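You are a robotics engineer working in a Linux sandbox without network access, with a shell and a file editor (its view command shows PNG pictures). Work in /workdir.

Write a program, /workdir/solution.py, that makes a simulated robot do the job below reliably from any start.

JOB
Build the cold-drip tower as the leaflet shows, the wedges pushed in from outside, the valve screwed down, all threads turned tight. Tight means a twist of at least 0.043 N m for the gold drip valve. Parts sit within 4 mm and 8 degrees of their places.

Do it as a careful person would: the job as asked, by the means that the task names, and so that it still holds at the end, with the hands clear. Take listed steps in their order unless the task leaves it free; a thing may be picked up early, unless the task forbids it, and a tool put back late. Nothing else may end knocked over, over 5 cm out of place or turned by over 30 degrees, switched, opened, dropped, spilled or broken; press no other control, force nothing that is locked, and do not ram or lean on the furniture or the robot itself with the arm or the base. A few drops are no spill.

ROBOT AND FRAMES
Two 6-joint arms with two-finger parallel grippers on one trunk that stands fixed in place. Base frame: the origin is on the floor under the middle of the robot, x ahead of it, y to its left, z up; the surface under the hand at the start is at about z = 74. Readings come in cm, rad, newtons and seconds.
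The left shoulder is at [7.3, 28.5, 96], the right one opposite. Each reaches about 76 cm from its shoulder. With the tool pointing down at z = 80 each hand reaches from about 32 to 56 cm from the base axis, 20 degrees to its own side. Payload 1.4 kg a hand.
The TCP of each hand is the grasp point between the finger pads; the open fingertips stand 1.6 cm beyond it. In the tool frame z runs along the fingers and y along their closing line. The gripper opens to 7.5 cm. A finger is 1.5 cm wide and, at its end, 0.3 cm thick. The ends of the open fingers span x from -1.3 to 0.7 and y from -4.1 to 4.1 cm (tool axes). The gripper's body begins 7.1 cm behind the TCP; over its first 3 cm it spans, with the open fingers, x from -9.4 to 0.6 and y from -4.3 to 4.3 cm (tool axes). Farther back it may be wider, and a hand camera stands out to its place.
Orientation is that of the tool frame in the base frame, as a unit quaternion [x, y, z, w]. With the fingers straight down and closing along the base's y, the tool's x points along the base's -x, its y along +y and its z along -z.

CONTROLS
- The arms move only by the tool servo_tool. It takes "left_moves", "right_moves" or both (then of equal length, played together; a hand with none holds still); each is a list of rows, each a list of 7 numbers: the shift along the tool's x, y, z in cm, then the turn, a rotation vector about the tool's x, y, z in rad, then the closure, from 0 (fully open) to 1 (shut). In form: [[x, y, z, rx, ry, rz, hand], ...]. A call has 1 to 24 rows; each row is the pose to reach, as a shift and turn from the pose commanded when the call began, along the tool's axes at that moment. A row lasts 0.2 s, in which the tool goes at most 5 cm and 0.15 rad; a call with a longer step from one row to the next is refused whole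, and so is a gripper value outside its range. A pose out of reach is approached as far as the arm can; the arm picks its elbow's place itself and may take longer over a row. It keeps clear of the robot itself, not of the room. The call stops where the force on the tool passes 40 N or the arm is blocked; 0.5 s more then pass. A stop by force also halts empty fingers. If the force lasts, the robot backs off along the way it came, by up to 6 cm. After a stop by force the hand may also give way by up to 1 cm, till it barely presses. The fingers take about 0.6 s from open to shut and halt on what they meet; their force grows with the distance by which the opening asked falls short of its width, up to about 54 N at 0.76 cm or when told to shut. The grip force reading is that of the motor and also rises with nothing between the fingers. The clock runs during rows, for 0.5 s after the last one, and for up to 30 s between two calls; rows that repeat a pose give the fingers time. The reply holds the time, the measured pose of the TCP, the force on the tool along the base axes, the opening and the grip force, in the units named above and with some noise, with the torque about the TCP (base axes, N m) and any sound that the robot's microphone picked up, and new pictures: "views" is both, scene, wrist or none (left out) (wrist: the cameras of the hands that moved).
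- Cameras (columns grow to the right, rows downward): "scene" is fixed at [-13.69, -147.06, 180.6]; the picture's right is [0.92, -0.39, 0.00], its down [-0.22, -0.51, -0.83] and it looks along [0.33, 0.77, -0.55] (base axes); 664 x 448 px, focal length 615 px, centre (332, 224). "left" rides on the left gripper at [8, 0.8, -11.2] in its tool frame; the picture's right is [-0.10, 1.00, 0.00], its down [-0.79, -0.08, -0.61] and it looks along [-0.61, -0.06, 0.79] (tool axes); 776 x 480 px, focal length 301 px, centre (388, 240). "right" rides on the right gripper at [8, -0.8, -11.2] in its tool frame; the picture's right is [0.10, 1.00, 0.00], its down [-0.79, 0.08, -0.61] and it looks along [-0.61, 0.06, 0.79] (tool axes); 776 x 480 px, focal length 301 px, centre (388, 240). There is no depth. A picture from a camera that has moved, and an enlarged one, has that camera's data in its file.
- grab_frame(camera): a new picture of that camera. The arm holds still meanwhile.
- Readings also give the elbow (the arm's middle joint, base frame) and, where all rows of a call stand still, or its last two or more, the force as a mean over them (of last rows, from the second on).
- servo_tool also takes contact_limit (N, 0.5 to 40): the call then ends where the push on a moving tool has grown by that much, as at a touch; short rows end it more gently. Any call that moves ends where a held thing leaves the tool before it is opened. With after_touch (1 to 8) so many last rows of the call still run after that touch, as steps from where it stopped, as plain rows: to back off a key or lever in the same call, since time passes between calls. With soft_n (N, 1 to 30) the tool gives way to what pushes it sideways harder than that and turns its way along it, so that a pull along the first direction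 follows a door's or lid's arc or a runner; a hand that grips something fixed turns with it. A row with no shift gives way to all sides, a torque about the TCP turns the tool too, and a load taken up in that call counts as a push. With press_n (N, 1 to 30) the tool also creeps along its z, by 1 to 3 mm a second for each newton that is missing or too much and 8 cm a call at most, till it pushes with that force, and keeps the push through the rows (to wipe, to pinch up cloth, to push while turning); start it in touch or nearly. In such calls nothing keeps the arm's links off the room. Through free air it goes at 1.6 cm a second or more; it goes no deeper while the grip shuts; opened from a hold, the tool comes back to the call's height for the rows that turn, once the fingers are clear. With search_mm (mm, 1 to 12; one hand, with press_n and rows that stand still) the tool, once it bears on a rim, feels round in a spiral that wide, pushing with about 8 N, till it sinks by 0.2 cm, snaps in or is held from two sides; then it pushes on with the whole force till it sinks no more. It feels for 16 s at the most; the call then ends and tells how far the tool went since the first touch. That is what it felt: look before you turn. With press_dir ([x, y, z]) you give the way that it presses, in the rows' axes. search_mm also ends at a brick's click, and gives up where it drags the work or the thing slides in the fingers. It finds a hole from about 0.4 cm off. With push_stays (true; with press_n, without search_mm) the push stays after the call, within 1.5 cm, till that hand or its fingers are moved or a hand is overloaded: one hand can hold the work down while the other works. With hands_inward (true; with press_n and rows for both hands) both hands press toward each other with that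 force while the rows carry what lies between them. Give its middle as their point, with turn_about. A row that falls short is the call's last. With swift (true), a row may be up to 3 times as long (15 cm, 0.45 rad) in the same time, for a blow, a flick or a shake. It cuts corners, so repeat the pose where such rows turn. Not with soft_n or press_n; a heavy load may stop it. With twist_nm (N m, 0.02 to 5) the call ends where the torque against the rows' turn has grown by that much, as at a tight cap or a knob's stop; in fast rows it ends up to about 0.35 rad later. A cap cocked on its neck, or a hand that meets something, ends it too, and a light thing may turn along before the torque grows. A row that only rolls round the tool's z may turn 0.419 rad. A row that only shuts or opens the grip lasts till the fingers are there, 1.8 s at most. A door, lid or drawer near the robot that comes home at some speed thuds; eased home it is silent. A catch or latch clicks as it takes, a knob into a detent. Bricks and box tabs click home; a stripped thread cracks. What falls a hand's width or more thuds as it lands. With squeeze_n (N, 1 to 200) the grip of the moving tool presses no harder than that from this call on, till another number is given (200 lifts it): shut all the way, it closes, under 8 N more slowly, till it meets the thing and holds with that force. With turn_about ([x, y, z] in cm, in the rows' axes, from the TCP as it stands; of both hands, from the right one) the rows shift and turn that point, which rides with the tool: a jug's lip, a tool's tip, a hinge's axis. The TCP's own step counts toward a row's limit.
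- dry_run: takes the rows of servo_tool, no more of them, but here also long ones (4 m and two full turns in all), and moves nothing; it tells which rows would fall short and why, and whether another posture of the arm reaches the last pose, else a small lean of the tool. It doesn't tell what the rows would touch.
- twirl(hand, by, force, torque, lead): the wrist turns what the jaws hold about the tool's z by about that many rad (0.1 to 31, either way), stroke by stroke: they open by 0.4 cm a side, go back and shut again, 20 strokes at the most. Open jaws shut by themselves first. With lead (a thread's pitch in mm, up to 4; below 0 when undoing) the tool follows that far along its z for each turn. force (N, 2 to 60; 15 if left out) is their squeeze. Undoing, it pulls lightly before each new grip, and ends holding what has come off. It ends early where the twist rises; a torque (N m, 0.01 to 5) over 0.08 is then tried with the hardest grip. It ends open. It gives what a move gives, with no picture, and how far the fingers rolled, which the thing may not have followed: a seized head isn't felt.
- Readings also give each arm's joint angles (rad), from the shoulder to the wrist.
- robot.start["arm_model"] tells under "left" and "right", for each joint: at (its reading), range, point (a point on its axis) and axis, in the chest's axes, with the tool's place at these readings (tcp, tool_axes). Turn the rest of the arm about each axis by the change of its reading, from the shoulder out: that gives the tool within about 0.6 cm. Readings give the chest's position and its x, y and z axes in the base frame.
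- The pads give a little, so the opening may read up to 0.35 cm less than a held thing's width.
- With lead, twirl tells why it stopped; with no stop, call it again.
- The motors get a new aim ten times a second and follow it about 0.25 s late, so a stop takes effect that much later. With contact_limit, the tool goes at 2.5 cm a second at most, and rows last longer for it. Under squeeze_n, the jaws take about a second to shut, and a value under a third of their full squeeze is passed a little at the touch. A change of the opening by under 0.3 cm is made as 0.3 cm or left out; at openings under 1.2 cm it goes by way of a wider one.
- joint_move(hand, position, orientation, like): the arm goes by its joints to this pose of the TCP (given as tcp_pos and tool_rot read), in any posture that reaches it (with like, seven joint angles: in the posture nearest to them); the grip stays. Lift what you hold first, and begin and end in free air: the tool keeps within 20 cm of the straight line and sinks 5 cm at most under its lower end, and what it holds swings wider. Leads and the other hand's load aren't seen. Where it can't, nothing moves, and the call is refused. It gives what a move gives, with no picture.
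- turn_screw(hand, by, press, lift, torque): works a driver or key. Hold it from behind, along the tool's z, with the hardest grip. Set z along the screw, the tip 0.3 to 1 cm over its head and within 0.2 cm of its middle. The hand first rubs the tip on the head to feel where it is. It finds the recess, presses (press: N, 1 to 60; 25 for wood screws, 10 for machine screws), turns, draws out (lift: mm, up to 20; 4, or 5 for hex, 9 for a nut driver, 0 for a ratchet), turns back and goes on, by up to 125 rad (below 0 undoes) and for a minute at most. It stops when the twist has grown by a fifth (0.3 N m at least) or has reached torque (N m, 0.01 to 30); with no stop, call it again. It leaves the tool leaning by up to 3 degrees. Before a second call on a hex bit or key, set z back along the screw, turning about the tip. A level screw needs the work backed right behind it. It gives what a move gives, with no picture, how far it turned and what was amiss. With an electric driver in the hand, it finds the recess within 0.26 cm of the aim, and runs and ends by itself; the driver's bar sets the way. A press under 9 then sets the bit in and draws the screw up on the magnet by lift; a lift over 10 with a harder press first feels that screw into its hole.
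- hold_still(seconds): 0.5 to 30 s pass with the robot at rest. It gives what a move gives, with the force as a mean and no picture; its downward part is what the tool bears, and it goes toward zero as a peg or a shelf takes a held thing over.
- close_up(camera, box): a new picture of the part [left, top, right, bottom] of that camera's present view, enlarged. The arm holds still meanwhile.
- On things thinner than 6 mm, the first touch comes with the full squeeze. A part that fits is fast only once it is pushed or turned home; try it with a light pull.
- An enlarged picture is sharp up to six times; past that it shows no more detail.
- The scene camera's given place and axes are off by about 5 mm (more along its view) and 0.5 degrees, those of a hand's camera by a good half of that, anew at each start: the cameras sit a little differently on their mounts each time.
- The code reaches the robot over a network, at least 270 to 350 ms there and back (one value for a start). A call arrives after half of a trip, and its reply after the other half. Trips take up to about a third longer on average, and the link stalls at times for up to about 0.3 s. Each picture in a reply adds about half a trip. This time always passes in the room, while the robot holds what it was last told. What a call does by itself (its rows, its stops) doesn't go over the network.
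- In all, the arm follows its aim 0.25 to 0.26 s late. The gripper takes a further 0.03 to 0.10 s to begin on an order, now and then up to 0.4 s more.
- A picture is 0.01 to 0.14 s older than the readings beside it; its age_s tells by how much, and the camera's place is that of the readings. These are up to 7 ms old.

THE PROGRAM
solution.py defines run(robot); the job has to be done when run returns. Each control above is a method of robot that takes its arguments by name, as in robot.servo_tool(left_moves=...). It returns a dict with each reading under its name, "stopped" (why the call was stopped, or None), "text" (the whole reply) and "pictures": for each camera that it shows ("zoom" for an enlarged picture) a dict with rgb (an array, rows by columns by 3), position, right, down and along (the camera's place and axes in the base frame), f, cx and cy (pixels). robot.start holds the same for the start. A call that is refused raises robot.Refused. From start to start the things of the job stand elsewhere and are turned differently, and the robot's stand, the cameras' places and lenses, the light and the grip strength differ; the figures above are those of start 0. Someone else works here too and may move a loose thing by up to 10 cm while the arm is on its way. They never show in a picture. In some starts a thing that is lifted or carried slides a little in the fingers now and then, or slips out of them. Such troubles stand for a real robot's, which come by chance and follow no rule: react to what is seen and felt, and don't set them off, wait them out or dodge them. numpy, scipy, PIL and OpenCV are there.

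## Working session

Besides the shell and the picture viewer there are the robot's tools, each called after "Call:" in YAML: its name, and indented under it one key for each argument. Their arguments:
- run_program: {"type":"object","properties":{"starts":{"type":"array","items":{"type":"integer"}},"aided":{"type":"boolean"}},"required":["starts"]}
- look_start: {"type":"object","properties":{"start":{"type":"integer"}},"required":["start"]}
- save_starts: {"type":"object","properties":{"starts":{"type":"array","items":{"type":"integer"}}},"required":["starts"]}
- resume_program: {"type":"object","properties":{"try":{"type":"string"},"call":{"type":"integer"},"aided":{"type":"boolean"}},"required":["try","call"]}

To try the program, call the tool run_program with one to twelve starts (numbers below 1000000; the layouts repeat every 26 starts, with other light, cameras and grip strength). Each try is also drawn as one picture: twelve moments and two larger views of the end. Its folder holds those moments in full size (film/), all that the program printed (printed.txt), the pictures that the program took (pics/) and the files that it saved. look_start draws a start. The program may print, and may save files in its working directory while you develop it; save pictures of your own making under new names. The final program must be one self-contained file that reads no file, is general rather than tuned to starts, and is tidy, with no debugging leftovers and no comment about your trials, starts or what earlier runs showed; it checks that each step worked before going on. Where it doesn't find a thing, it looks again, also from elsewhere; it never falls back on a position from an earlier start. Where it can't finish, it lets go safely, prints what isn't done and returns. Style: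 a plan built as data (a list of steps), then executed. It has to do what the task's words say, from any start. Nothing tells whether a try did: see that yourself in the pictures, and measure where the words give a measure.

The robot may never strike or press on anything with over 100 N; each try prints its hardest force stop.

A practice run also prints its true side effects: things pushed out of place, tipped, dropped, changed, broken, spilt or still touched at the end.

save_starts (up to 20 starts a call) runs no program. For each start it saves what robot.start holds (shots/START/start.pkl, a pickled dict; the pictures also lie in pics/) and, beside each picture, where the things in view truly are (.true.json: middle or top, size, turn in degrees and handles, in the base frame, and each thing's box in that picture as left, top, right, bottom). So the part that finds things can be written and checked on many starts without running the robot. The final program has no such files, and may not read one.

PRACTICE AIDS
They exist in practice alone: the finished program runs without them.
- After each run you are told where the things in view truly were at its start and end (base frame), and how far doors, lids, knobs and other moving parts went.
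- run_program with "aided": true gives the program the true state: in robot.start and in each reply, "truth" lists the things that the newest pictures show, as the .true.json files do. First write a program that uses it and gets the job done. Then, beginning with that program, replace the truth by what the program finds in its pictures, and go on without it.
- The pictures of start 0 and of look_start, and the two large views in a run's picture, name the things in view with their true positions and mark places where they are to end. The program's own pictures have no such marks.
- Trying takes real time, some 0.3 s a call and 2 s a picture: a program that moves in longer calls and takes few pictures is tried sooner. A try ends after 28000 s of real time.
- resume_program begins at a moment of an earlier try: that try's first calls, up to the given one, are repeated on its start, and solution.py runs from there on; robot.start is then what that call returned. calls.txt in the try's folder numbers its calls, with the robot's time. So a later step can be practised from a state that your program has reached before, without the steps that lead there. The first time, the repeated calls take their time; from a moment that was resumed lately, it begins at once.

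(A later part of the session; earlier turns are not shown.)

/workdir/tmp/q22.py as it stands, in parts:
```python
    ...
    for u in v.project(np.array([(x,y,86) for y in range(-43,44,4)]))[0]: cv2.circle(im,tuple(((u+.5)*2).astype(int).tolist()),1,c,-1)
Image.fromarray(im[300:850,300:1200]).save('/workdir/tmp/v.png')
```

Call:
run_program:
  starts: [108,111,114,116,117,120,122,123,124,125,127,128]

```text
start 108: the program ran to its end; ended at 1906 s after 1149 calls; force stops 0; side effects: none; picture: runs/053_start108/film.png
truly, at the start (base frame, cm): walnut tower base middle [53.6, -1.3, 75.0], turned 90.0 degrees; walnut upright middle [56.8, 31.2, 86.3], turned -60.0 degrees; bamboo wedge middle [36.3, 18.1, 74.9], turned 166.0 degrees; walnut upright middle [61.2, 23.3, 86.3], turned -60.0 degrees; bamboo wedge middle [39.1, -12.2, 74.9], turned -45.0 degrees; short walnut shelf middle [32.3, 35.7, 75.7], turned 87.0 degrees; long walnut shelf middle [45.2, 33.0, 75.5], turned -101.0 degrees; gold drip dish middle [41.8, 6.0, 74.7], turned -103.0 degrees; small glass carafe middle [28.6, -28.4, 77.1], turned 96.0 degrees; white carafe collar middle [59.0, -46.9, 74.9], turned -91.0 degrees; short brewing glass middle [36.8, -30.7, 76.6], turned -122.0 degrees; steel tea basket middle [57.6, -16.4, 76.3], turned -175.0 degrees; white drip spreader middle [29.3, -12.9, 75.0], turned 11.0 degrees; tall blue water glass middle [48.9, -21.3, 77.7], turned 24.0 degrees; round walnut lid middle [30.0, 0.7, 74.8], turned -25.0 degrees; gold drip valve middle [42.4, -48.7, 74.8], turned 116.0 degrees
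truly, at the end (base frame, cm): walnut tower base middle [30.9, 2.8, 75.0], turned 90.0 degrees; walnut upright middle [30.9, -4.4, 86.3], turned -90.0 degrees; bamboo wedge middle [31.0, 10.5, 97.1], turned 91.0 degrees; walnut upright middle [31.0, 10.0, 86.3], turned -90.0 degrees; bamboo wedge middle [30.9, -4.9, 97.1], turned -89.0 degrees; short walnut shelf middle [30.9, 2.8, 86.2], turned -91.0 degrees; long walnut shelf middle [30.9, 2.8, 95.6], turned 90.0 degrees; gold drip dish middle [30.8, 2.8, 76.2], turned -166.0 degrees; small glass carafe middle [30.7, 2.8, 79.0], turned -10.0 degrees; short brewing glass middle [31.0, 2.8, 86.9], turned 169.0 degrees; steel tea basket middle [31.0, 2.8, 88.1], turned -98.0 degrees; white drip spreader middle [31.0, 2.8, 90.8], turned -62.0 degrees; tall blue water glass middle [60.2, -15.5, 76.7], turned 112.0 degrees; round walnut lid middle [39.8, -44.8, 74.8], turned -156.0 degrees; gold drip valve middle [42.4, -48.7, 74.8], turned 116.0 degrees; beech shelf rest middle [37.9, 29.1, 74.6], turned -97.0 degrees
first wedge: the lid has been moved
blue glass: the blue glass has slipped
blue glass: the blue glass is not where it was
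blue glass: the blue glass is not where it was
blue glass: the blue glass is not where it was
blue glass: no hand can bring the blue glass to its place
blue glass: no hand can bring the blue glass to its place
blue glass: no hand can bring the blue glass to its place
Not done: blue glass, lid, valve, screw the valve down, see to the first wedge, see to the second wedge

start 111: the program ran to its end; ended at 7437 s after 4427 calls; force stops 0; side effects: none; picture: runs/053_start111/film.png
truly, at the start (base frame, cm): walnut tower base middle [47.2, -14.8, 75.0], turned -93.0 degrees; walnut upright middle [62.3, 27.0, 86.3], turned -62.0 degrees; bamboo wedge middle [32.6, -14.8, 74.9], turned 115.0 degrees; walnut upright middle [66.5, 19.0, 86.3], turned -62.0 degrees; bamboo wedge middle [57.5, -15.5, 74.9], turned -165.0 degrees; short walnut shelf middle [33.3, 4.2, 75.5], turned 99.0 degrees; long walnut shelf middle [33.1, 30.7, 74.6], turned 101.0 degrees; gold drip dish middle [55.5, 1.5, 74.7], turned 173.0 degrees; small glass carafe middle [28.8, -44.0, 77.1], turned -19.0 degrees; white carafe collar middle [29.3, -31.8, 74.9], turned 30.0 degrees; short brewing glass middle [50.6, -38.5, 76.6], turned 159.0 degrees; steel tea basket middle [60.4, -32.3, 76.3], turned 47.0 degrees; white drip spreader middle [39.4, -57.7, 75.0], turned -109.0 degrees; tall blue water glass middle [29.1, -22.8, 77.7], turned 50.0 degrees; round walnut lid middle [38.9, -38.5, 74.8], turned -51.0 degrees; gold drip valve middle [28.1, -52.5, 74.8], turned -163.0 degrees
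truly, at the end (base frame, cm): walnut tower base middle [40.0, -11.9, 75.0], turned -139.0 degrees; walnut upright middle [34.6, -16.6, 86.3], turned -139.0 degrees; bamboo wedge middle [27.7, 18.0, 74.9], turned 90.0 degrees; walnut upright middle [45.5, -7.2, 86.3], turned -139.0 degrees; bamboo wedge middle [57.5, -15.5, 74.9], turned -165.0 degrees; short walnut shelf middle [40.1, -11.9, 86.2], turned 41.0 degrees; long walnut shelf middle [33.1, 30.7, 74.6], turned 101.0 degrees; gold drip dish middle [39.9, -11.9, 76.2], turned -21.0 degrees; small glass carafe middle [39.9, -12.0, 79.0], turned 31.0 degrees; white carafe collar middle [39.9, -12.1, 82.1], turned -113.0 degrees; short brewing glass middle [39.1, -34.6, 77.6], turned -31.0 degrees; steel tea basket middle [60.4, -32.3, 76.3], turned 47.0 degrees; white drip spreader middle [39.4, -57.7, 75.0], turned -109.0 degrees; tall blue water glass middle [29.1, -22.8, 77.7], turned 50.0 degrees; round walnut lid middle [38.3, -38.7, 74.8], turned -52.0 degrees; gold drip valve middle [28.1, -52.5, 74.8], turned -163.0 degrees
set the base: the blue glass has been moved
dish: the dish does not go into its place
dish: the dish does not go into its place
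dish: the dish does not go into its place
dish: the dish does not go into its place
dish: the dish does not go into its place
dish: the dish does not go into its place
short shelf: the short shelf has slipped
brewing glass: the brewing glass has slipped
brewing glass: the brewing glass is not to be seen
brewing glass: the brewing glass is not to be seen
brewing glass: the brewing glass is not to be seen
brewing glass: the brewing glass is not to be seen
brewing glass: the brewing glass is not to be seen
brewing glass: the brewing glass is not to be seen
Not done: brewing glass, basket, spreader, long shelf, first wedge, press the first wedge home, second wedge, press the second wedge home, blue glass, lid, valve, screw the valve down, see to the first wedge, see to the second wedge

start 114: the program ran to its end; ended at 2662 s after 1618 calls; force stops 0; side effects: none; picture: runs/053_start114/film.png
truly, at the start (base frame, cm): walnut tower base middle [44.1, -8.9, 75.0], turned 152.0 degrees; walnut upright middle [51.6, 21.8, 86.3], turned -83.0 degrees; bamboo wedge middle [26.5, -9.2, 74.9], turned 177.0 degrees; walnut upright middle [52.7, 12.9, 86.3], turned -83.0 degrees; bamboo wedge middle [51.7, -26.2, 74.9], turned 39.0 degrees; short walnut shelf middle [23.7, 9.7, 75.6], turned -110.0 degrees; long walnut shelf middle [38.4, 20.7, 75.4], turned -114.0 degrees; gold drip dish middle [36.8, -40.2, 74.7], turned -45.0 degrees; small glass carafe middle [20.7, -46.3, 77.1], turned -168.0 degrees; white carafe collar middle [52.2, -64.7, 74.9], turned -100.0 degrees; short brewing glass middle [44.8, -30.0, 76.6], turned -89.0 degrees; steel tea basket middle [58.7, -44.1, 76.3], turned -2.0 degrees; white drip spreader middle [40.5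, -49.6, 75.0], turned -157.0 degrees; tall blue water glass middle [28.4, -26.9, 77.7], turned 106.0 degrees; round walnut lid middle [32.5, -59.1, 74.8], turned 170.0 degrees; gold drip valve middle [54.4, -34.0, 74.8], turned -105.0 degrees
truly, at the end (base frame, cm): walnut tower base middle [33.1, -13.6, 75.0], turned 170.0 degrees; walnut upright middle [40.2, -14.8, 86.3], turned 170.0 degrees; bamboo wedge middle [25.6, -12.2, 97.1], turned 170.0 degrees; walnut upright middle [26.0, -12.3, 86.3], turned 170.0 degrees; bamboo wedge middle [40.6, -14.9, 97.1], turned -10.0 degrees; short walnut shelf middle [33.1, -13.5, 86.2], turned -10.0 degrees; long walnut shelf middle [33.1, -13.5, 95.6], turned 170.0 degrees; gold drip dish middle [33.0, -13.7, 76.2], turned 138.0 degrees; small glass carafe middle [32.9, -13.8, 79.0], turned -104.0 degrees; white carafe collar middle [32.9, -13.8, 82.1], turned 9.0 degrees; short brewing glass middle [33.2, -13.5, 86.9], turned -85.0 degrees; steel tea basket middle [33.3, -13.4, 88.1], turned 2.0 degrees; white drip spreader middle [33.3, -13.4, 90.8], turned -167.0 degrees; tall blue water glass middle [33.1, -13.4, 97.4], turned -109.0 degrees; round walnut lid middle [33.1, -13.4, 101.3], turned 91.0 degrees; gold drip valve middle [33.1, -13.4, 99.6], turned 6.0 degrees
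second wedge: the wedge is not where it was
second wedge: the wedge is not where it was
second wedge: the wedge is not where it was

start 116: the program ran to its end; ended at 2333 s after 1391 calls; force stops 0; side effects: none; picture: runs/053_start116/film.png
truly, at the start (base frame, cm): walnut tower base middle [48.4, 14.8, 75.0], turned -87.0 degrees; walnut upright middle [70.3, 53.7, 86.3], turned -107.0 degrees; bamboo wedge middle [52.2, 36.5, 74.9], turned -134.0 degrees; walnut upright middle [67.6, 45.1, 86.3], turned -107.0 degrees; bamboo wedge middle [37.9, 15.1, 74.9], turned -33.0 degrees; short walnut shelf middle [26.2, 41.3, 75.5], turned 100.0 degrees; long walnut shelf middle [37.3, 44.9, 75.8], turned -93.0 degrees; gold drip dish middle [30.6, 5.7, 74.7], turned 77.0 degrees; small glass carafe middle [34.4, 26.3, 77.1], turned -137.0 degrees; white carafe collar middle [39.4, -17.5, 74.9], turned 145.0 degrees; short brewing glass middle [27.4, 16.2, 76.6], turned -141.0 degrees; steel tea basket middle [50.7, -4.9, 76.3], turned -110.0 degrees; white drip spreader middle [60.4, 1.7, 75.0], turned 173.0 degrees; tall blue water glass middle [27.8, -26.3, 77.7], turned 174.0 degrees; round walnut lid middle [29.7, -14.7, 74.8], turned 135.0 degrees; gold drip valve middle [37.0, -1.1, 74.8], turned 58.0 degrees
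truly, at the end (base frame, cm): walnut tower base middle [35.9, -18.2, 75.0], turned 160.0 degrees; walnut upright middle [29.1, -15.7, 86.3], turned 159.0 degrees; bamboo wedge middle [28.8, -15.5, 97.1], turned 158.0 degrees; walnut upright middle [42.6, -20.7, 86.3], turned 159.0 degrees; bamboo wedge middle [43.0, -20.8, 97.1], turned -21.0 degrees; short walnut shelf middle [35.9, -18.2, 86.2], turned -21.0 degrees; long walnut shelf middle [35.9, -18.2, 95.6], turned 159.0 degrees; steel tea basket middle [35.7, -18.2, 88.1], turned -145.0 degrees; tall blue water glass middle [35.8, -18.1, 97.4], turned -34.0 degrees; round walnut lid middle [35.8, -18.2, 101.3], turned 92.0 degrees; gold drip valve middle [35.8, -18.1, 99.6], turned 78.0 degrees; beech shelf rest middle [32.8, 45.2, 74.6], turned -93.0 degrees

start 117: the program ran to its end; ended at 2347 s after 1415 calls; force stops 0; side effects: none; picture: runs/053_start117/film.png
truly, at the start (base frame, cm): walnut tower base middle [33.7, -12.0, 75.0], turned -9.0 degrees; walnut upright middle [59.1, 23.2, 86.3], turned -129.0 degrees; bamboo wedge middle [26.1, -1.1, 74.9], turned 16.0 degrees; walnut upright middle [53.5, 16.2, 86.3], turned -129.0 degrees; bamboo wedge middle [49.4, -11.3, 74.9], turned 151.0 degrees; short walnut shelf middle [29.7, 17.7, 75.8], turned -104.0 degrees; long walnut shelf middle [41.0, 12.0, 75.8], turned -105.0 degrees; gold drip dish middle [50.8, -42.9, 74.7], turned 90.0 degrees; small glass carafe middle [28.9, -41.4, 77.1], turned -71.0 degrees; white carafe collar middle [35.6, -52.9, 74.9], turned -97.0 degrees; short brewing glass middle [25.0, -25.6, 76.6], turned 28.0 degrees; steel tea basket middle [39.7, -44.3, 76.3], turned -90.0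 degrees; white drip spreader middle [59.0, -54.7, 75.0], turned -127.0 degrees; tall blue water glass middle [48.5, -33.6, 77.7], turned 11.0 degrees; round walnut lid middle [32.8, -65.2, 74.8], turned 73.0 degrees; gold drip valve middle [53.3, -18.2, 74.8], turned 123.0 degrees
truly, at the end (base frame, cm): walnut tower base middle [33.7, -11.9, 75.0], turned -9.0 degrees; walnut upright middle [26.7, -10.7, 86.3], turned 170.0 degrees; bamboo wedge middle [41.3, -13.0, 97.1], turned -8.0 degrees; walnut upright middle [40.8, -13.0, 86.3], turned 170.0 degrees; short walnut shelf middle [33.7, -11.8, 86.2], turned 171.0 degrees; long walnut shelf middle [33.7, -11.8, 95.6], turned 171.0 degrees; gold drip dish middle [33.7, -12.0, 76.2], turned -158.0 degrees; small glass carafe middle [33.6, -12.1, 79.0], turned -49.0 degrees; white carafe collar middle [33.6, -12.2, 82.1], turned 105.0 degrees; short brewing glass middle [33.8, -11.8, 86.9], turned 5.0 degrees; tall blue water glass middle [33.6, -11.8, 97.4], turned -118.0 degrees; round walnut lid middle [33.7, -11.8, 101.3], turned 0.0 degrees; gold drip valve middle [33.6, -11.8, 99.6], turned 165.0 degrees; beech valve rest middle [48.6, -54.0, 78.1], turned -90.0 degrees
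second upright: the rack has been moved
second upright: the brewing glass has been moved
basket: the basket is not where it was

start 120: the program ran to its end; ended at 2172 s after 1221 calls; force stops 0; side effects: none; picture: runs/053_start120/film.png
truly, at the start (base frame, cm): walnut tower base middle [43.2, -8.3, 75.0], turned 32.0 degrees; walnut upright middle [56.3, 17.0, 86.3], turned -92.0 degrees; bamboo wedge middle [27.3, -6.6, 74.9], turned 108.0 degrees; walnut upright middle [56.0, 8.0, 86.3], turned -92.0 degrees; bamboo wedge middle [59.3, -24.3, 74.9], turned 124.0 degrees; short walnut shelf middle [30.6, 15.6, 75.5], turned -103.0 degrees; long walnut shelf middle [44.1, 21.2, 75.8], turned -77.0 degrees; gold drip dish middle [28.5, -51.9, 74.7], turned -28.0 degrees; small glass carafe middle [25.7, -26.3, 77.1], turned -159.0 degrees; white carafe collar middle [51.3, -52.4, 74.9], turned 46.0 degrees; short brewing glass middle [37.5, -24.9, 76.6], turned 133.0 degrees; steel tea basket middle [48.0, -24.7, 76.3], turned 14.0 degrees; white drip spreader middle [37.6, -38.5, 75.0], turned 30.0 degrees; tall blue water glass middle [63.9, -36.2, 77.7], turned -59.0 degrees; round walnut lid middle [59.9, -2.6, 74.8], turned 12.0 degrees; gold drip valve middle [49.7, -37.6, 75.3], turned 60.0 degrees
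truly, at the end (base frame, cm): walnut tower base middle [35.7, -6.2, 75.0], turned 79.0 degrees; walnut upright middle [34.3, -13.3, 86.3], turned -101.0 degrees; bamboo wedge middle [37.1, 1.2, 97.1], turned 79.0 degrees; walnut upright middle [37.1, 0.8, 86.3], turned -101.0 degrees; bamboo wedge middle [34.3, -13.7, 97.1], turned -101.0 degrees; short walnut shelf middle [35.7, -6.2, 86.2], turned -101.0 degrees; long walnut shelf middle [35.7, -6.2, 95.6], turned -101.0 degrees; short brewing glass middle [35.7, -6.3, 86.9], turned -118.0 degrees; steel tea basket middle [35.7, -6.3, 88.1], turned 77.0 degrees; white drip spreader middle [35.6, -6.3, 90.8], turned 168.0 degrees; tall blue water glass middle [35.6, -6.2, 97.4], turned -169.0 degrees; round walnut lid middle [35.7, -6.2, 101.3], turned -170.0 degrees; gold drip valve middle [35.6, -6.2, 99.6], turned 84.0 degrees; beech valve rest middle [53.5, -43.1, 78.1], turned -122.0 degrees

start 122: the program ran to its end; ended at 2113 s after 1215 calls; force stops 0; side effects: none; picture: runs/053_start122/film.png
truly, at the start (base frame, cm): walnut tower base middle [44.0, -19.4, 75.0], turned -173.0 degrees; walnut upright middle [61.3, 26.4, 86.3], turned -114.0 degrees; bamboo wedge middle [36.4, -4.7, 74.9], turned -13.0 degrees; walnut upright middle [57.6, 18.2, 86.3], turned -114.0 degrees; bamboo wedge middle [43.0, -8.3, 74.9], turned -112.0 degrees; short walnut shelf middle [25.4, 18.5, 75.8], turned -108.0 degrees; long walnut shelf middle [44.4, 24.2, 75.3], turned -108.0 degrees; gold drip dish middle [47.3, -34.3, 74.7], turned -43.0 degrees; small glass carafe middle [37.4, -34.3, 77.1], turned -152.0 degrees; white carafe collar middle [26.3, -35.1, 74.9], turned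 59.0 degrees; short brewing glass middle [54.8, -7.1, 76.6], turned 134.0 degrees; steel tea basket middle [24.5, -49.1, 76.3], turned -62.0 degrees; white drip spreader middle [64.6, -46.5, 75.0], turned 8.0 degrees; tall blue water glass middle [56.9, -34.9, 77.7], turned -1.0 degrees; round walnut lid middle [43.8, -61.1, 74.8], turned 68.0 degrees; gold drip valve middle [56.7, -56.3, 74.8], turned 21.0 degrees
truly, at the end (base frame, cm): walnut tower base middle [32.0, -6.3, 75.0], turned 70.0 degrees; walnut upright middle [34.5, 0.5, 86.3], turned -110.0 degrees; bamboo wedge middle [34.6, 0.9, 97.1], turned 70.0 degrees; walnut upright middle [29.5, -13.0, 86.3], turned -110.0 degrees; bamboo wedge middle [29.4, -13.4, 97.1], turned -109.0 degrees; short walnut shelf middle [32.0, -6.2, 86.2], turned -110.0 degrees; long walnut shelf middle [32.0, -6.2, 95.6], turned 70.0 degrees; short brewing glass middle [32.0, -6.2, 86.9], turned 24.0 degrees; steel tea basket middle [32.0, -6.2, 88.1], turned 127.0 degrees; white drip spreader middle [32.0, -6.2, 90.8], turned 16.0 degrees; tall blue water glass middle [31.9, -6.3, 97.4], turned -51.0 degrees; round walnut lid middle [31.9, -6.3, 101.3], turned 63.0 degrees; gold drip valve middle [31.9, -6.3, 99.6], turned 58.0 degrees; beech valve rest middle [51.4, -49.7, 78.1], turned -95.0 degrees

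start 123: the program ran to its end; ended at 2460 s after 1448 calls; force stops 0; side effects: none; picture: runs/053_start123/film.png
truly, at the start (base frame, cm): walnut tower base middle [42.8, -2.0, 75.0], turned 157.0 degrees; walnut upright middle [60.7, 32.6, 86.3], turned -123.0 degrees; bamboo wedge middle [41.9, -18.6, 74.9], turned -171.0 degrees; walnut upright middle [55.9, 25.0, 86.3], turned -123.0 degrees; bamboo wedge middle [21.9, -12.3, 74.9], turned -25.0 degrees; short walnut shelf middle [22.4, 5.8, 74.6], turned -83.0 degrees; long walnut shelf middle [42.3, 29.6, 75.7], turned 72.0 degrees; gold drip dish middle [35.2, -58.0, 74.7], turned 0.0 degrees; small glass carafe middle [35.2, -46.7, 77.1], turned -107.0 degrees; white carafe collar middle [51.4, -53.9, 74.9], turned -130.0 degrees; short brewing glass middle [36.3, -24.9, 76.6], turned 108.0 degrees; steel tea basket middle [60.6, -40.4, 76.3], turned 81.0 degrees; white drip spreader middle [38.5, -38.8, 75.0], turned -160.0 degrees; tall blue water glass middle [51.3, -21.6, 77.7], turned 53.0 degrees; round walnut lid middle [50.8, -34.4, 74.8], turned 166.0 degrees; gold drip valve middle [28.3, -33.1, 74.8], turned -126.0 degrees
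truly, at the end (base frame, cm): walnut tower base middle [34.2, -1.6, 75.0], turned 70.0 degrees; walnut upright middle [36.6, 5.2, 86.3], turned -111.0 degrees; bamboo wedge middle [31.5, -8.8, 97.1], turned -110.0 degrees; walnut upright middle [31.7, -8.3, 86.3], turned -110.0 degrees; bamboo wedge middle [36.8, 5.6, 97.1], turned 69.0 degrees; short walnut shelf middle [34.1, -1.6, 86.2], turned 70.0 degrees; long walnut shelf middle [34.1, -1.5, 95.6], turned -110.0 degrees; gold drip dish middle [34.1, -1.7, 76.2], turned 115.0 degrees; small glass carafe middle [34.0, -1.8, 79.0], turned -22.0 degrees; white carafe collar middle [34.0, -1.8, 82.1], turned 167.0 degrees; short brewing glass middle [34.1, -1.7, 86.9], turned -2.0 degrees; steel tea basket middle [34.0, -1.7, 88.1], turned 166.0 degrees; white drip spreader middle [34.0, -1.6, 90.8], turned -89.0 degrees; tall blue water glass middle [34.0, -1.5, 97.4], turned 15.0 degrees; round walnut lid middle [34.1, -1.5, 101.3], turned 171.0 degrees; gold drip valve middle [34.0, -1.5, 99.6], turned 107.0 degrees
spreader: the valve has been moved

start 124: the program ran to its end; ended at 2773 s after 1677 calls; force stops 0; side effects: none; picture: runs/053_start124/film.png
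truly, at the start (base frame, cm): walnut tower base middle [54.6, -6.6, 75.0], turned -32.0 degrees; walnut upright middle [55.7, 36.9, 86.3], turned -100.0 degrees; bamboo wedge middle [37.8, -4.0, 74.9], turned 117.0 degrees; walnut upright middle [54.2, 28.0, 86.3], turned -100.0 degrees; bamboo wedge middle [62.2, -24.9, 74.9], turned -10.0 degrees; short walnut shelf middle [30.8, 35.4, 75.3], turned -124.0 degrees; long walnut shelf middle [41.8, 9.4, 74.6], turned -3.0 degrees; gold drip dish middle [30.3, -18.3, 74.7], turned -151.0 degrees; small glass carafe middle [40.0, -44.4, 77.1], turned -178.0 degrees; white carafe collar middle [31.7, -8.5, 74.9], turned -177.0 degrees; short brewing glass middle [40.4, -24.0, 76.6], turned -169.0 degrees; steel tea basket middle [39.7, -33.9, 76.3], turned 38.0 degrees; white drip spreader middle [63.8, -34.9, 75.0], turned -168.0 degrees; tall blue water glass middle [53.6, -21.0, 77.7], turned -90.0 degrees; round walnut lid middle [49.7, -30.9, 74.8], turned -110.0 degrees; gold drip valve middle [32.3, -26.6, 74.8], turned -139.0 degrees
truly, at the end (base frame, cm): walnut tower base middle [34.3, 7.3, 75.0], turned -10.0 degrees; walnut upright middle [27.3, 8.6, 86.3], turned 170.0 degrees; bamboo wedge middle [41.9, 6.0, 97.1], turned -10.0 degrees; walnut upright middle [41.5, 6.1, 86.3], turned 170.0 degrees; bamboo wedge middle [26.9, 8.6, 97.1], turned 170.0 degrees; short walnut shelf middle [34.4, 7.3, 86.2], turned 170.0 degrees; long walnut shelf middle [34.4, 7.3, 95.6], turned -10.0 degrees; gold drip dish middle [34.2, 7.3, 76.2], turned 65.0 degrees; small glass carafe middle [34.3, 7.2, 79.0], turned -77.0 degrees; white carafe collar middle [34.4, 7.3, 82.1], turned 48.0 degrees; short brewing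 glass middle [34.3, 7.3, 86.9], turned -164.0 degrees; steel tea basket middle [34.4, 7.3, 88.1], turned 88.0 degrees; white drip spreader middle [34.3, 7.2, 90.8], turned -148.0 degrees; tall blue water glass middle [34.3, 7.5, 97.4], turned 174.0 degrees; round walnut lid middle [34.3, 7.4, 101.3], turned -128.0 degrees; gold drip valve middle [34.3, 7.5, 99.6], turned 93.0 degrees
spreader: the lid has been moved
first wedge: the right arm cannot reach there
second wedge: the wedge is not where it was

start 125: the program ran to its end; ended at 2964 s after 1865 calls; force stops 0; side effects: none; picture: runs/053_start125/film.png
truly, at the start (base frame, cm): walnut tower base middle [33.1, -5.6, 75.0], turned 161.0 degrees; walnut upright middle [45.6, 24.0, 86.3], turned -84.0 degrees; bamboo wedge middle [19.8, 11.4, 74.9], turned -60.0 degrees; walnut upright middle [46.5, 15.0, 86.3], turned -84.0 degrees; bamboo wedge middle [37.6, -23.2, 74.9], turned -104.0 degrees; short walnut shelf middle [21.6, 30.8, 75.4], turned -124.0 degrees; long walnut shelf middle [34.7, 23.9, 75.8], turned -90.0 degrees; gold drip dish middle [24.5, -48.1, 74.7], turned -180.0 degrees; small glass carafe middle [28.0, -22.4, 77.1], turned -137.0 degrees; white carafe collar middle [29.1, -38.2, 74.9], turned -65.0 degrees; short brewing glass middle [19.1, -39.8, 76.6], turned -98.0 degrees; steel tea basket middle [49.9, -5.2, 76.3], turned -169.0 degrees; white drip spreader middle [47.1, -19.7, 75.0], turned 128.0 degrees; tall blue water glass middle [42.2, -33.0, 77.7], turned 77.0 degrees; round walnut lid middle [51.2, -30.3, 74.8], turned 179.0 degrees; gold drip valve middle [24.3, -33.1, 74.8], turned -160.0 degrees
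truly, at the end (base frame, cm): walnut tower base middle [30.6, -9.3, 75.0], turned -170.0 degrees; walnut upright middle [23.5, -10.5, 86.3], turned -169.0 degrees; bamboo wedge middle [38.1, -8.0, 97.1], turned 9.0 degrees; walnut upright middle [37.7, -8.0, 86.3], turned -171.0 degrees; bamboo wedge middle [23.1, -10.6, 97.1], turned -169.0 degrees; short walnut shelf middle [30.6, -9.3, 86.2], turned -170.0 degrees; long walnut shelf middle [30.6, -9.3, 95.6], turned -170.0 degrees; gold drip dish middle [30.4, -9.3, 76.2], turned 21.0 degrees; small glass carafe middle [30.3, -9.3, 79.0], turned -127.0 degrees; short brewing glass middle [30.5, -9.2, 86.9], turned -178.0 degrees; steel tea basket middle [30.6, -9.2, 88.1], turned 133.0 degrees; white drip spreader middle [30.7, -9.2, 90.8], turned 150.0 degrees; tall blue water glass middle [30.6, -9.2, 97.4], turned -75.0 degrees; round walnut lid middle [30.6, -9.3, 101.3], turned 59.0 degrees; gold drip valve middle [30.6, -9.2, 99.6], turned 105.0 degrees; beech valve rest middle [43.6, -44.0, 78.1], turned -90.0 degrees
look over the table: the brewing glass is not to be seen
look over the table: the brewing glass is not to be seen
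set the base: the stand has been moved
dish: the collar has been moved
first wedge: the wedge does not sit in its place

start 127: the program ran to its end; ended at 2383 s after 1430 calls; force stops 0; side effects: none; picture: runs/053_start127/film.png
truly, at the start (base frame, cm): walnut tower base middle [46.4, -2.0, 75.0], turned 159.0 degrees; walnut upright middle [56.9, 32.7, 86.3], turned -98.0 degrees; bamboo wedge middle [31.3, 8.0, 74.9], turned 72.0 degrees; walnut upright middle [55.6, 23.8, 86.3], turned -98.0 degrees; bamboo wedge middle [28.0, -11.4, 74.9], turned 32.0 degrees; short walnut shelf middle [29.0, 30.2, 75.6], turned -84.0 degrees; long walnut shelf middle [40.5, 25.4, 75.8], turned -81.0 degrees; gold drip dish middle [27.2, -23.9, 74.7], turned 108.0 degrees; small glass carafe middle [31.6, -40.2, 77.1], turned -2.0 degrees; white carafe collar middle [24.2, -46.3, 74.9], turned -75.0 degrees; short brewing glass middle [35.6, -20.6, 76.6], turned 82.0 degrees; steel tea basket middle [50.4, -17.1, 76.3], turned -116.0 degrees; white drip spreader middle [41.0, -52.8, 75.0], turned 79.0 degrees; tall blue water glass middle [56.4, -36.0, 77.7], turned -157.0 degrees; round walnut lid middle [46.5, -31.4, 74.8], turned -55.0 degrees; gold drip valve middle [28.8, -32.6, 74.8], turned 64.0 degrees
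truly, at the end (base frame, cm): walnut tower base middle [38.4, -5.7, 75.0], turned 80.0 degrees; walnut upright middle [39.6, 1.4, 86.3], turned -102.0 degrees; bamboo wedge middle [39.7, 1.7, 97.1], turned 78.0 degrees; walnut upright middle [37.1, -12.8, 86.3], turned -100.0 degrees; bamboo wedge middle [37.0, -13.4, 97.1], turned -101.0 degrees; short walnut shelf middle [38.3, -5.7, 86.2], turned -100.0 degrees; long walnut shelf middle [38.3, -5.7, 95.6], turned -101.0 degrees; gold drip dish middle [38.3, -5.7, 76.2], turned -174.0 degrees; small glass carafe middle [38.2, -5.7, 79.0], turned 94.0 degrees; short brewing glass middle [38.3, -5.8, 86.9], turned -18.0 degrees; steel tea basket middle [38.3, -5.9, 88.1], turned -51.0 degrees; white drip spreader middle [38.2, -5.8, 90.8], turned 161.0 degrees; tall blue water glass middle [38.2, -5.8, 97.4], turned 153.0 degrees; round walnut lid middle [38.3, -5.8, 101.3], turned -105.0 degrees; gold drip valve middle [38.2, -5.8, 99.6], turned -151.0 degrees; beech valve rest middle [48.6, -44.0, 78.1], turned -90.0 degrees
set the base: the wedge is not where it was
set the base: the carafe has been moved

start 128: the program ran to its end; ended at 1508 s after 866 calls; force stops 0; side effects: none; picture: runs/053_start128/film.png
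truly, at the start (base frame, cm): walnut tower base middle [49.0, -7.6, 75.0], turned -93.0 degrees; walnut upright middle [44.7, 31.0, 86.3], turned -88.0 degrees; bamboo wedge middle [21.8, 15.2, 74.9], turned 163.0 degrees; walnut upright middle [44.9, 22.0, 86.3], turned -88.0 degrees; bamboo wedge middle [28.5, -4.1, 74.9], turned -70.0 degrees; short walnut shelf middle [19.1, 32.9, 75.5], turned -87.0 degrees; long walnut shelf middle [29.2, 29.5, 75.8], turned -87.0 degrees; gold drip dish middle [33.7, -16.5, 74.7], turned -49.0 degrees; small glass carafe middle [20.3, -42.1, 77.1], turned -151.0 degrees; white carafe collar middle [20.4, -7.4, 74.9], turned 19.0 degrees; short brewing glass middle [21.5, -22.9, 76.6], turned 110.0 degrees; steel tea basket middle [57.8, -26.3, 76.3], turned 55.0 degrees; white drip spreader middle [44.8, -46.1, 75.0], turned -84.0 degrees; tall blue water glass middle [35.7, -28.5, 77.7], turned 108.0 degrees; round walnut lid middle [36.4, -1.3, 74.8], turned 149.0 degrees; gold drip valve middle [34.2, -44.9, 74.8], turned 120.0 degrees
truly, at the end (base frame, cm): walnut tower base middle [33.2, -1.1, 75.0], turned -160.0 degrees; walnut upright middle [26.4, -3.6, 86.3], turned -160.0 degrees; bamboo wedge middle [21.8, 15.2, 74.9], turned 163.0 degrees; walnut upright middle [39.9, 1.4, 86.3], turned -160.0 degrees; bamboo wedge middle [49.9, 15.1, 74.9], turned 30.0 degrees; short walnut shelf middle [18.0, 28.8, 75.3], turned -84.0 degrees; long walnut shelf middle [29.1, 27.9, 75.8], turned -68.0 degrees; gold drip dish middle [33.1, -1.2, 76.2], turned 2.0 degrees; small glass carafe middle [33.3, -1.2, 79.0], turned 170.0 degrees; white carafe collar middle [33.3, -1.2, 82.1], turned -66.0 degrees; short brewing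 glass middle [21.5, -22.9, 76.6], turned 110.0 degrees; steel tea basket middle [57.8, -26.3, 76.3], turned 55.0 degrees; white drip spreader middle [44.8, -46.1, 75.0], turned -84.0 degrees; tall blue water glass middle [35.7, -28.5, 77.7], turned 108.0 degrees; round walnut lid middle [56.0, -44.7, 74.8], turned 165.0 degrees; gold drip valve middle [34.2, -44.9, 74.8], turned 120.0 degrees
draw in what is out of reach: the long shelf has been moved
set the base: the collar has been moved
set the base: the dish has been moved
short shelf: no hand can bring the short shelf to its place
short shelf: no hand can bring the short shelf to its place
short shelf: no hand can bring the short shelf to its place
short shelf: no hand can bring the short shelf to its place
short shelf: no hand can bring the short shelf to its place
short shelf: no hand can bring the short shelf to its place
short shelf: no hand can bring the short shelf to its place
Not done: short shelf, brewing glass, basket, spreader, long shelf, first wedge, press the first wedge home, second wedge, press the second wedge home, blue glass, lid, valve, screw the valve down, see to the first wedge, see to the second wedge
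```

```bash
cd /workdir
ls runs/053_start108 runs/053_start108/film; ls runs/053_start108/pics | wc -l; ls runs/053_start108/pics | tail -5; ls runs/053_start111/pics | wc -l; tail -5 runs/053_start108/calls.txt | cut -c1-200
```

```text
runs/053_start108:
calls.txt
film
film.png
pics
printed.txt
solution.py

runs/053_start108/film:
00_0s.png
01_44s.png
02_105s.png
03_204s.png
04_322s.png
05_502s.png
06_770s.png
07_948s.png
08_1172s.png
09_1363s.png
10_1695s.png
11_1906s.png
1430
990_zoom.png
992_zoom.json
992_zoom.png
996_zoom.json
996_zoom.png
6932
1145 1889.2 s servo_tool
1146 1892.0 s servo_tool
1147 1898.0 s servo_tool
1148 1903.2 s servo_tool
1149 1905.5 s servo_tool
```

View /workdir/runs/053_start108/film.png

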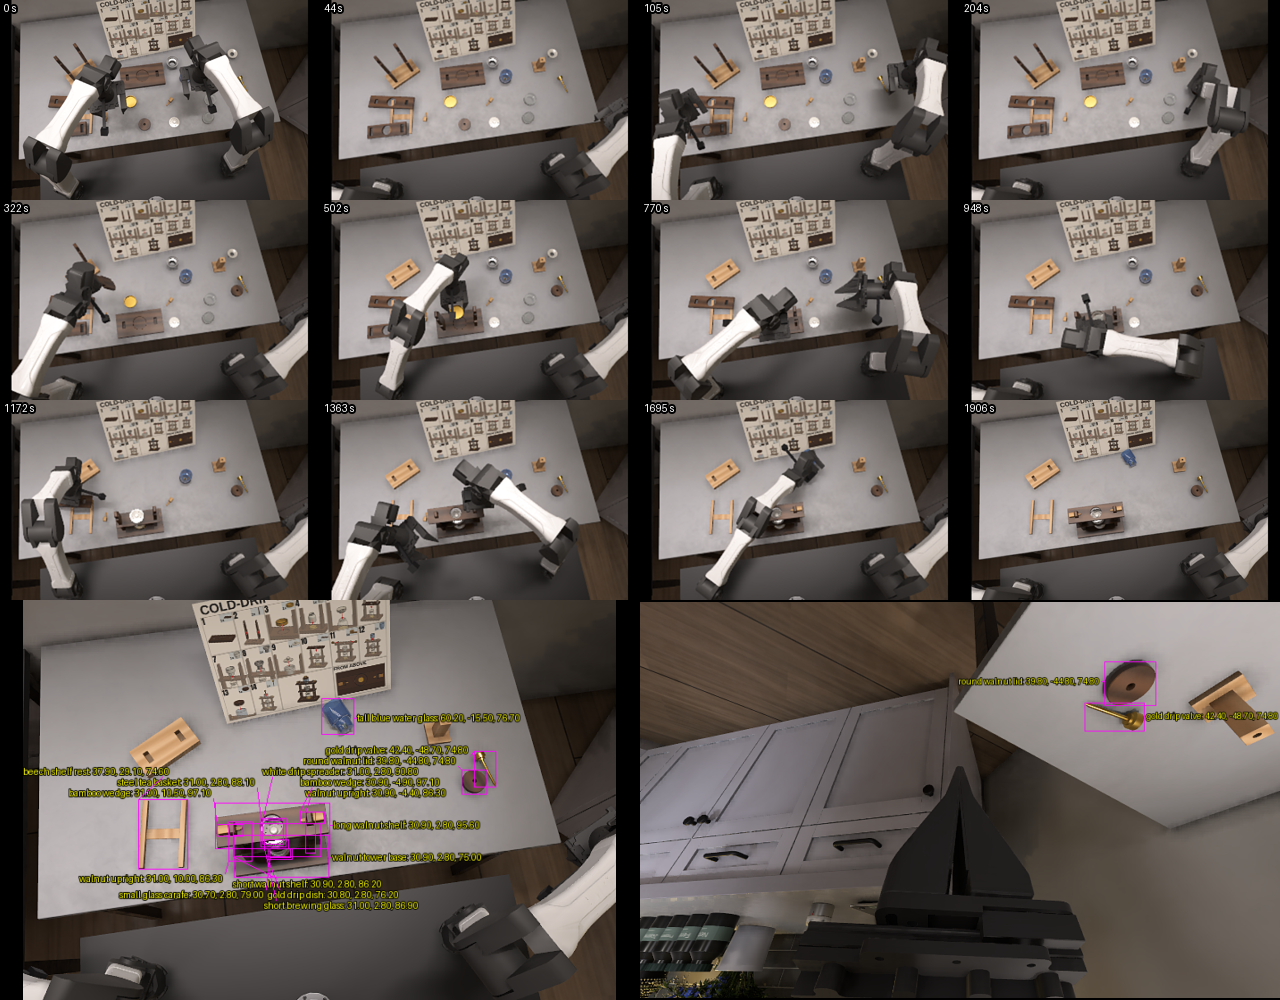

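View /workdir/runs/053_start111/film.png

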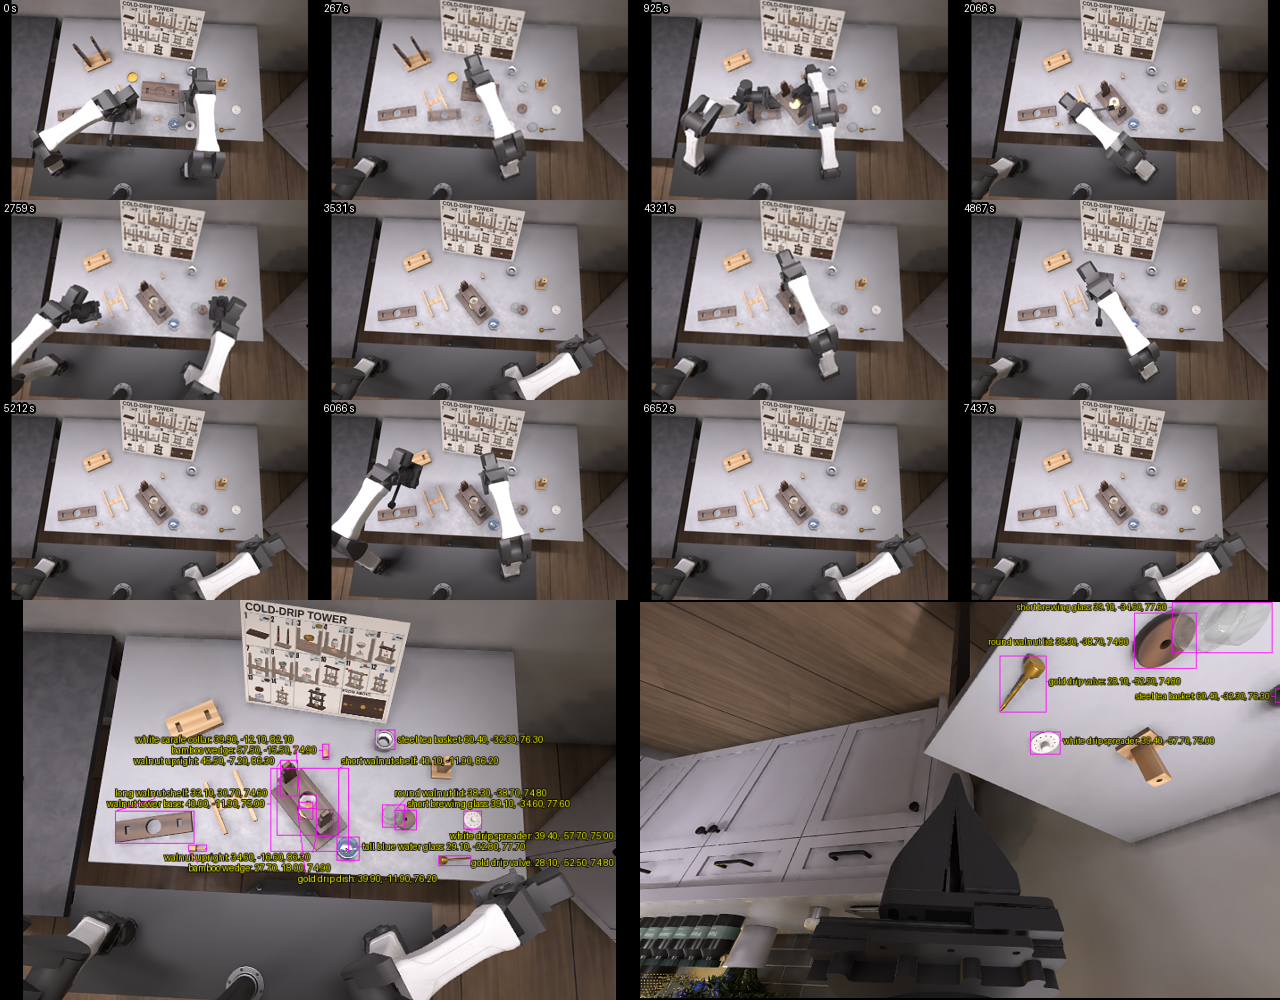

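View /workdir/runs/053_start128/film.png

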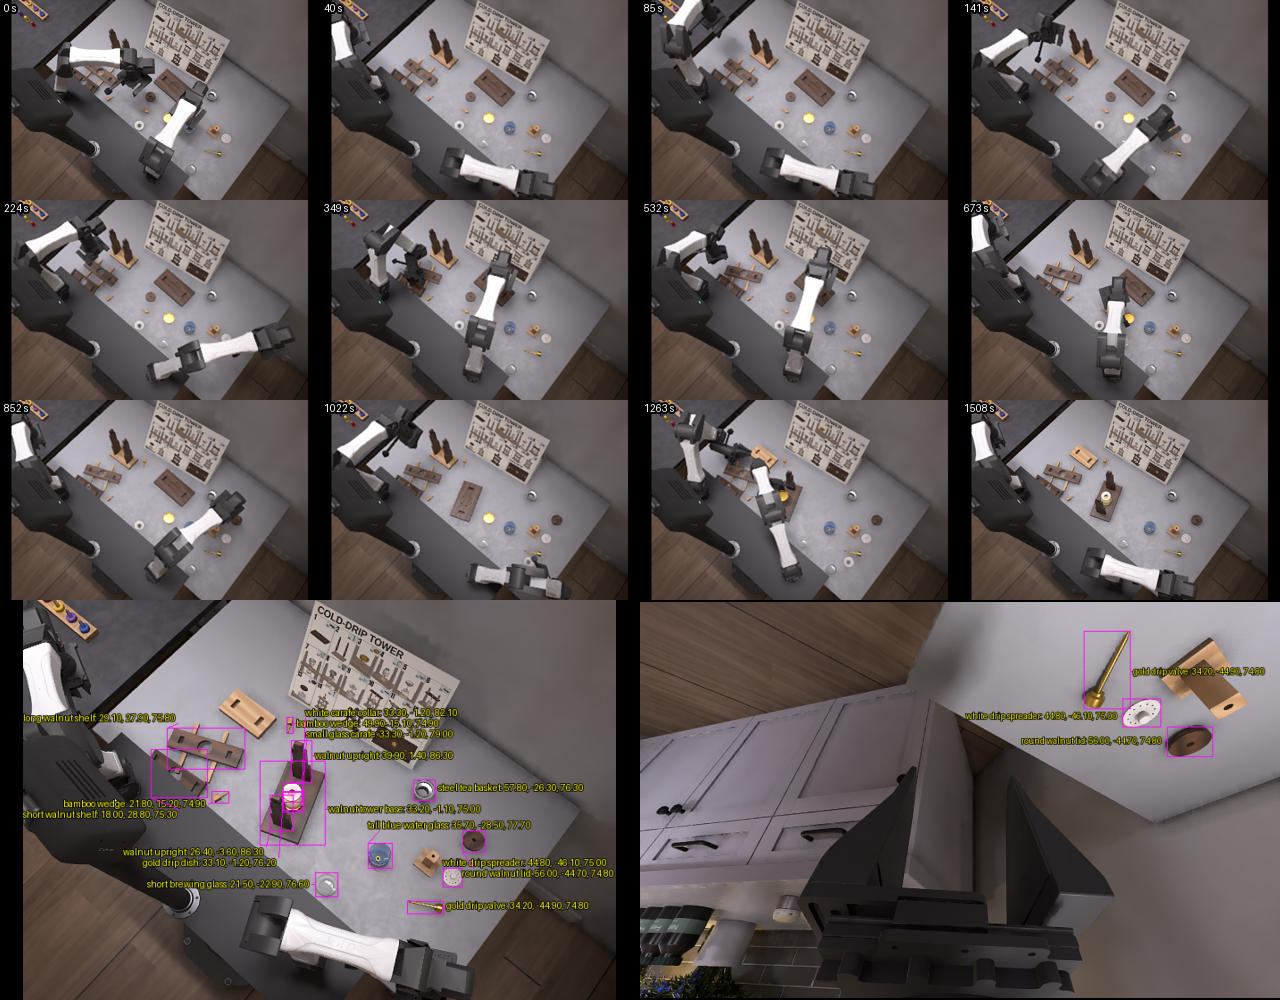

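```bash
cd /workdir && cat > tmp/mont.py <<'E'
import sys,glob,cv2,numpy as np,os
run=sys.argv[1];F=sorted(glob.glob(f'/workdir/runs/{run}/pics/*.png'),key=lambda f:int(os.path.basename(f).split('_')[0]))
N=np.array([int(os.path.basename(f).split('_')[0]) for f in F]);ims=[]
for a in sys.argv[2:]:
    f=F[np.abs(N-int(a)).argmin()];im=cv2.imread(f);s=min(400/im.shape[1],300/im.shape[0]);im=cv2.resize(im,None,fx=s,fy=s,interpolation=cv2.INTER_AREA)
    c=np.zeros((300,400,3),np.uint8);c[:im.shape[0],:im.shape[1]]=im[:300,:400];cv2.putText(c,os.path.basename(f)[:-4],(4,16),0,0.55,(0,255,255),2);ims.append(c)
while len(ims)%4: ims.append(ims[0]*0)
cv2.imwrite('/workdir/tmp/v.png',np.vstack([np.hstack(ims[i:i+4]) for i in range(0,len(ims),4)]))
E
awk '$2>1540' runs/053_start108/calls.txt | awk '{printf "%s:%d:%s ", $1,$2,substr($4,1,2)}' | cut -c1-2600; echo; ls runs/053_start108/pics/*.png | sed 's/.*\///' | sort -n | tail -70 | tr '\n' ' '; cat runs/053_start108/pics/992_zoom.json | cut -c1-500
```

```text
999:1541:se 1000:1541:cl 1001:1544:se 1002:1544:cl 1003:1547:se 1004:1547:cl 1005:1550:se 1006:1552:se 1007:1554:se 1008:1555:cl 1009:1557:se 1010:1562:se 1011:1562:gr 1012:1563:cl 1013:1563:cl 1014:1564:cl 1015:1567:se 1016:1568:cl 1017:1571:se 1018:1571:cl 1019:1574:se 1020:1574:cl 1021:1577:se 1022:1579:se 1023:1580:cl 1024:1583:se 1025:1587:se 1026:1591:se 1027:1594:se 1028:1595:jo 1029:1596:jo 1030:1599:se 1031:1601:ho 1032:1603:se 1033:1605:se 1034:1608:se 1035:1608:gr 1036:1609:cl 1037:1609:cl 1038:1610:gr 1039:1611:cl 1040:1615:cl 1041:1616:cl 1042:1616:cl 1043:1616:cl 1044:1617:cl 1045:1617:cl 1046:1618:cl 1047:1618:cl 1048:1619:cl 1049:1654:se 1050:1656:se 1051:1660:se 1052:1664:se 1053:1668:se 1054:1668:gr 1055:1669:cl 1056:1669:cl 1057:1670:cl 1058:1676:se 1059:1676:cl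 1060:1681:se 1061:1681:cl 1062:1686:se 1063:1686:cl 1064:1690:se 1065:1690:cl 1066:1694:se 1067:1695:cl 1068:1699:se 1069:1699:cl 1070:1704:se 1071:1707:se 1072:1709:se 1073:1709:gr 1074:1710:cl 1075:1714:cl 1076:1714:cl 1077:1715:cl 1078:1715:cl 1079:1716:cl 1080:1716:cl 1081:1717:gr 1082:1717:cl 1083:1749:se 1084:1751:se 1085:1751:gr 1086:1752:cl 1087:1752:cl 1088:1753:cl 1089:1759:se 1090:1759:cl 1091:1764:se 1092:1764:cl 1093:1768:se 1094:1769:cl 1095:1773:se 1096:1773:cl 1097:1778:se 1098:1780:se 1099:1783:se 1100:1783:gr 1101:1784:cl 1102:1788:cl 1103:1789:cl 1104:1789:cl 1105:1789:cl 1106:1790:cl 1107:1790:cl 1108:1791:gr 1109:1791:cl 1110:1823:se 1111:1823:gr 1112:1824:cl 1113:1824:cl 1114:1825:cl 1115:1830:se 1116:1831:cl 1117:1835:se 1118:1836:cl 1119:1840:se 1120:1840:cl 1121:1844:se 1122:1844:cl 1123:1849:se 1124:1849:cl 1125:1853:se 1126:1854:cl 1127:1858:se 1128:1858:cl 1129:1863:se 1130:1863:cl 1131:1868:se 1132:1870:se 1133:1871:gr 1134:1871:cl 1135:1875:cl 1136:1876:cl 1137:1876:cl 1138:1877:cl 1139:1877:cl 1140:1878:cl 1141:1878:gr 1142:1879:cl 1143:1882:se 1144:1885:se 1145:1889:se 1146:1892:se 1147:1898:se 1148:1903:se 1149:1905:se 

1100_zoom.png 1101_zoom.png 1102_zoom.png 1103_zoom.png 1104_zoom.png 1105_zoom.png 1106_zoom.png 1107_zoom.png 1108_zoom.png 1109_zoom.png 1115_left.png 1116_zoom.png 1117_zoom.png 1118_zoom.png 1120_zoom.png 1122_zoom.png 1124_zoom.png 1126_zoom.png 1128_zoom.png 1131_zoom.png 1135_left.png 1136_zoom.png 1137_zoom.png 1138_zoom.png 1139_zoom.png 1140_zoom.png 1141_zoom.png 1142_zoom.png 1143_scene.png 1144_zoom.png 1147_left.png 1148_zoom.png 1149_zoom.png 1150_zoom.png 1152_zoom.png 1154_zoom.png 1156_zoom.png 1158_zoom.png 1162_left.png 1163_zoom.png 1164_zoom.png 1165_zoom.png 1166_zoom.png 1167_zoom.png 1168_zoom.png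 1169_zoom.png 1170_scene.png 1171_zoom.png 1173_left.png 1174_zoom.png 1175_zoom.png 1176_zoom.png 1178_zoom.png 1180_zoom.png 1182_zoom.png 1184_zoom.png 1186_zoom.png 1188_zoom.png 1190_zoom.png 1192_zoom.png 1195_left.png 1196_zoom.png 1197_zoom.png 1198_zoom.png 1199_zoom.png 1200_zoom.png 1201_zoom.png 1202_zoom.png 1203_scene.png 1204_zoom.png {"position": [17.96, -5.77, 104.75], "right": [-0.0855, 0.9955, -0.042], "down": [0.376, 0.0713, 0.9238], "along": [0.9227, 0.0631, -0.3805], "f": 857.5, "cx": 405.1, "cy": 374.1, "age_s": 0.036}
```

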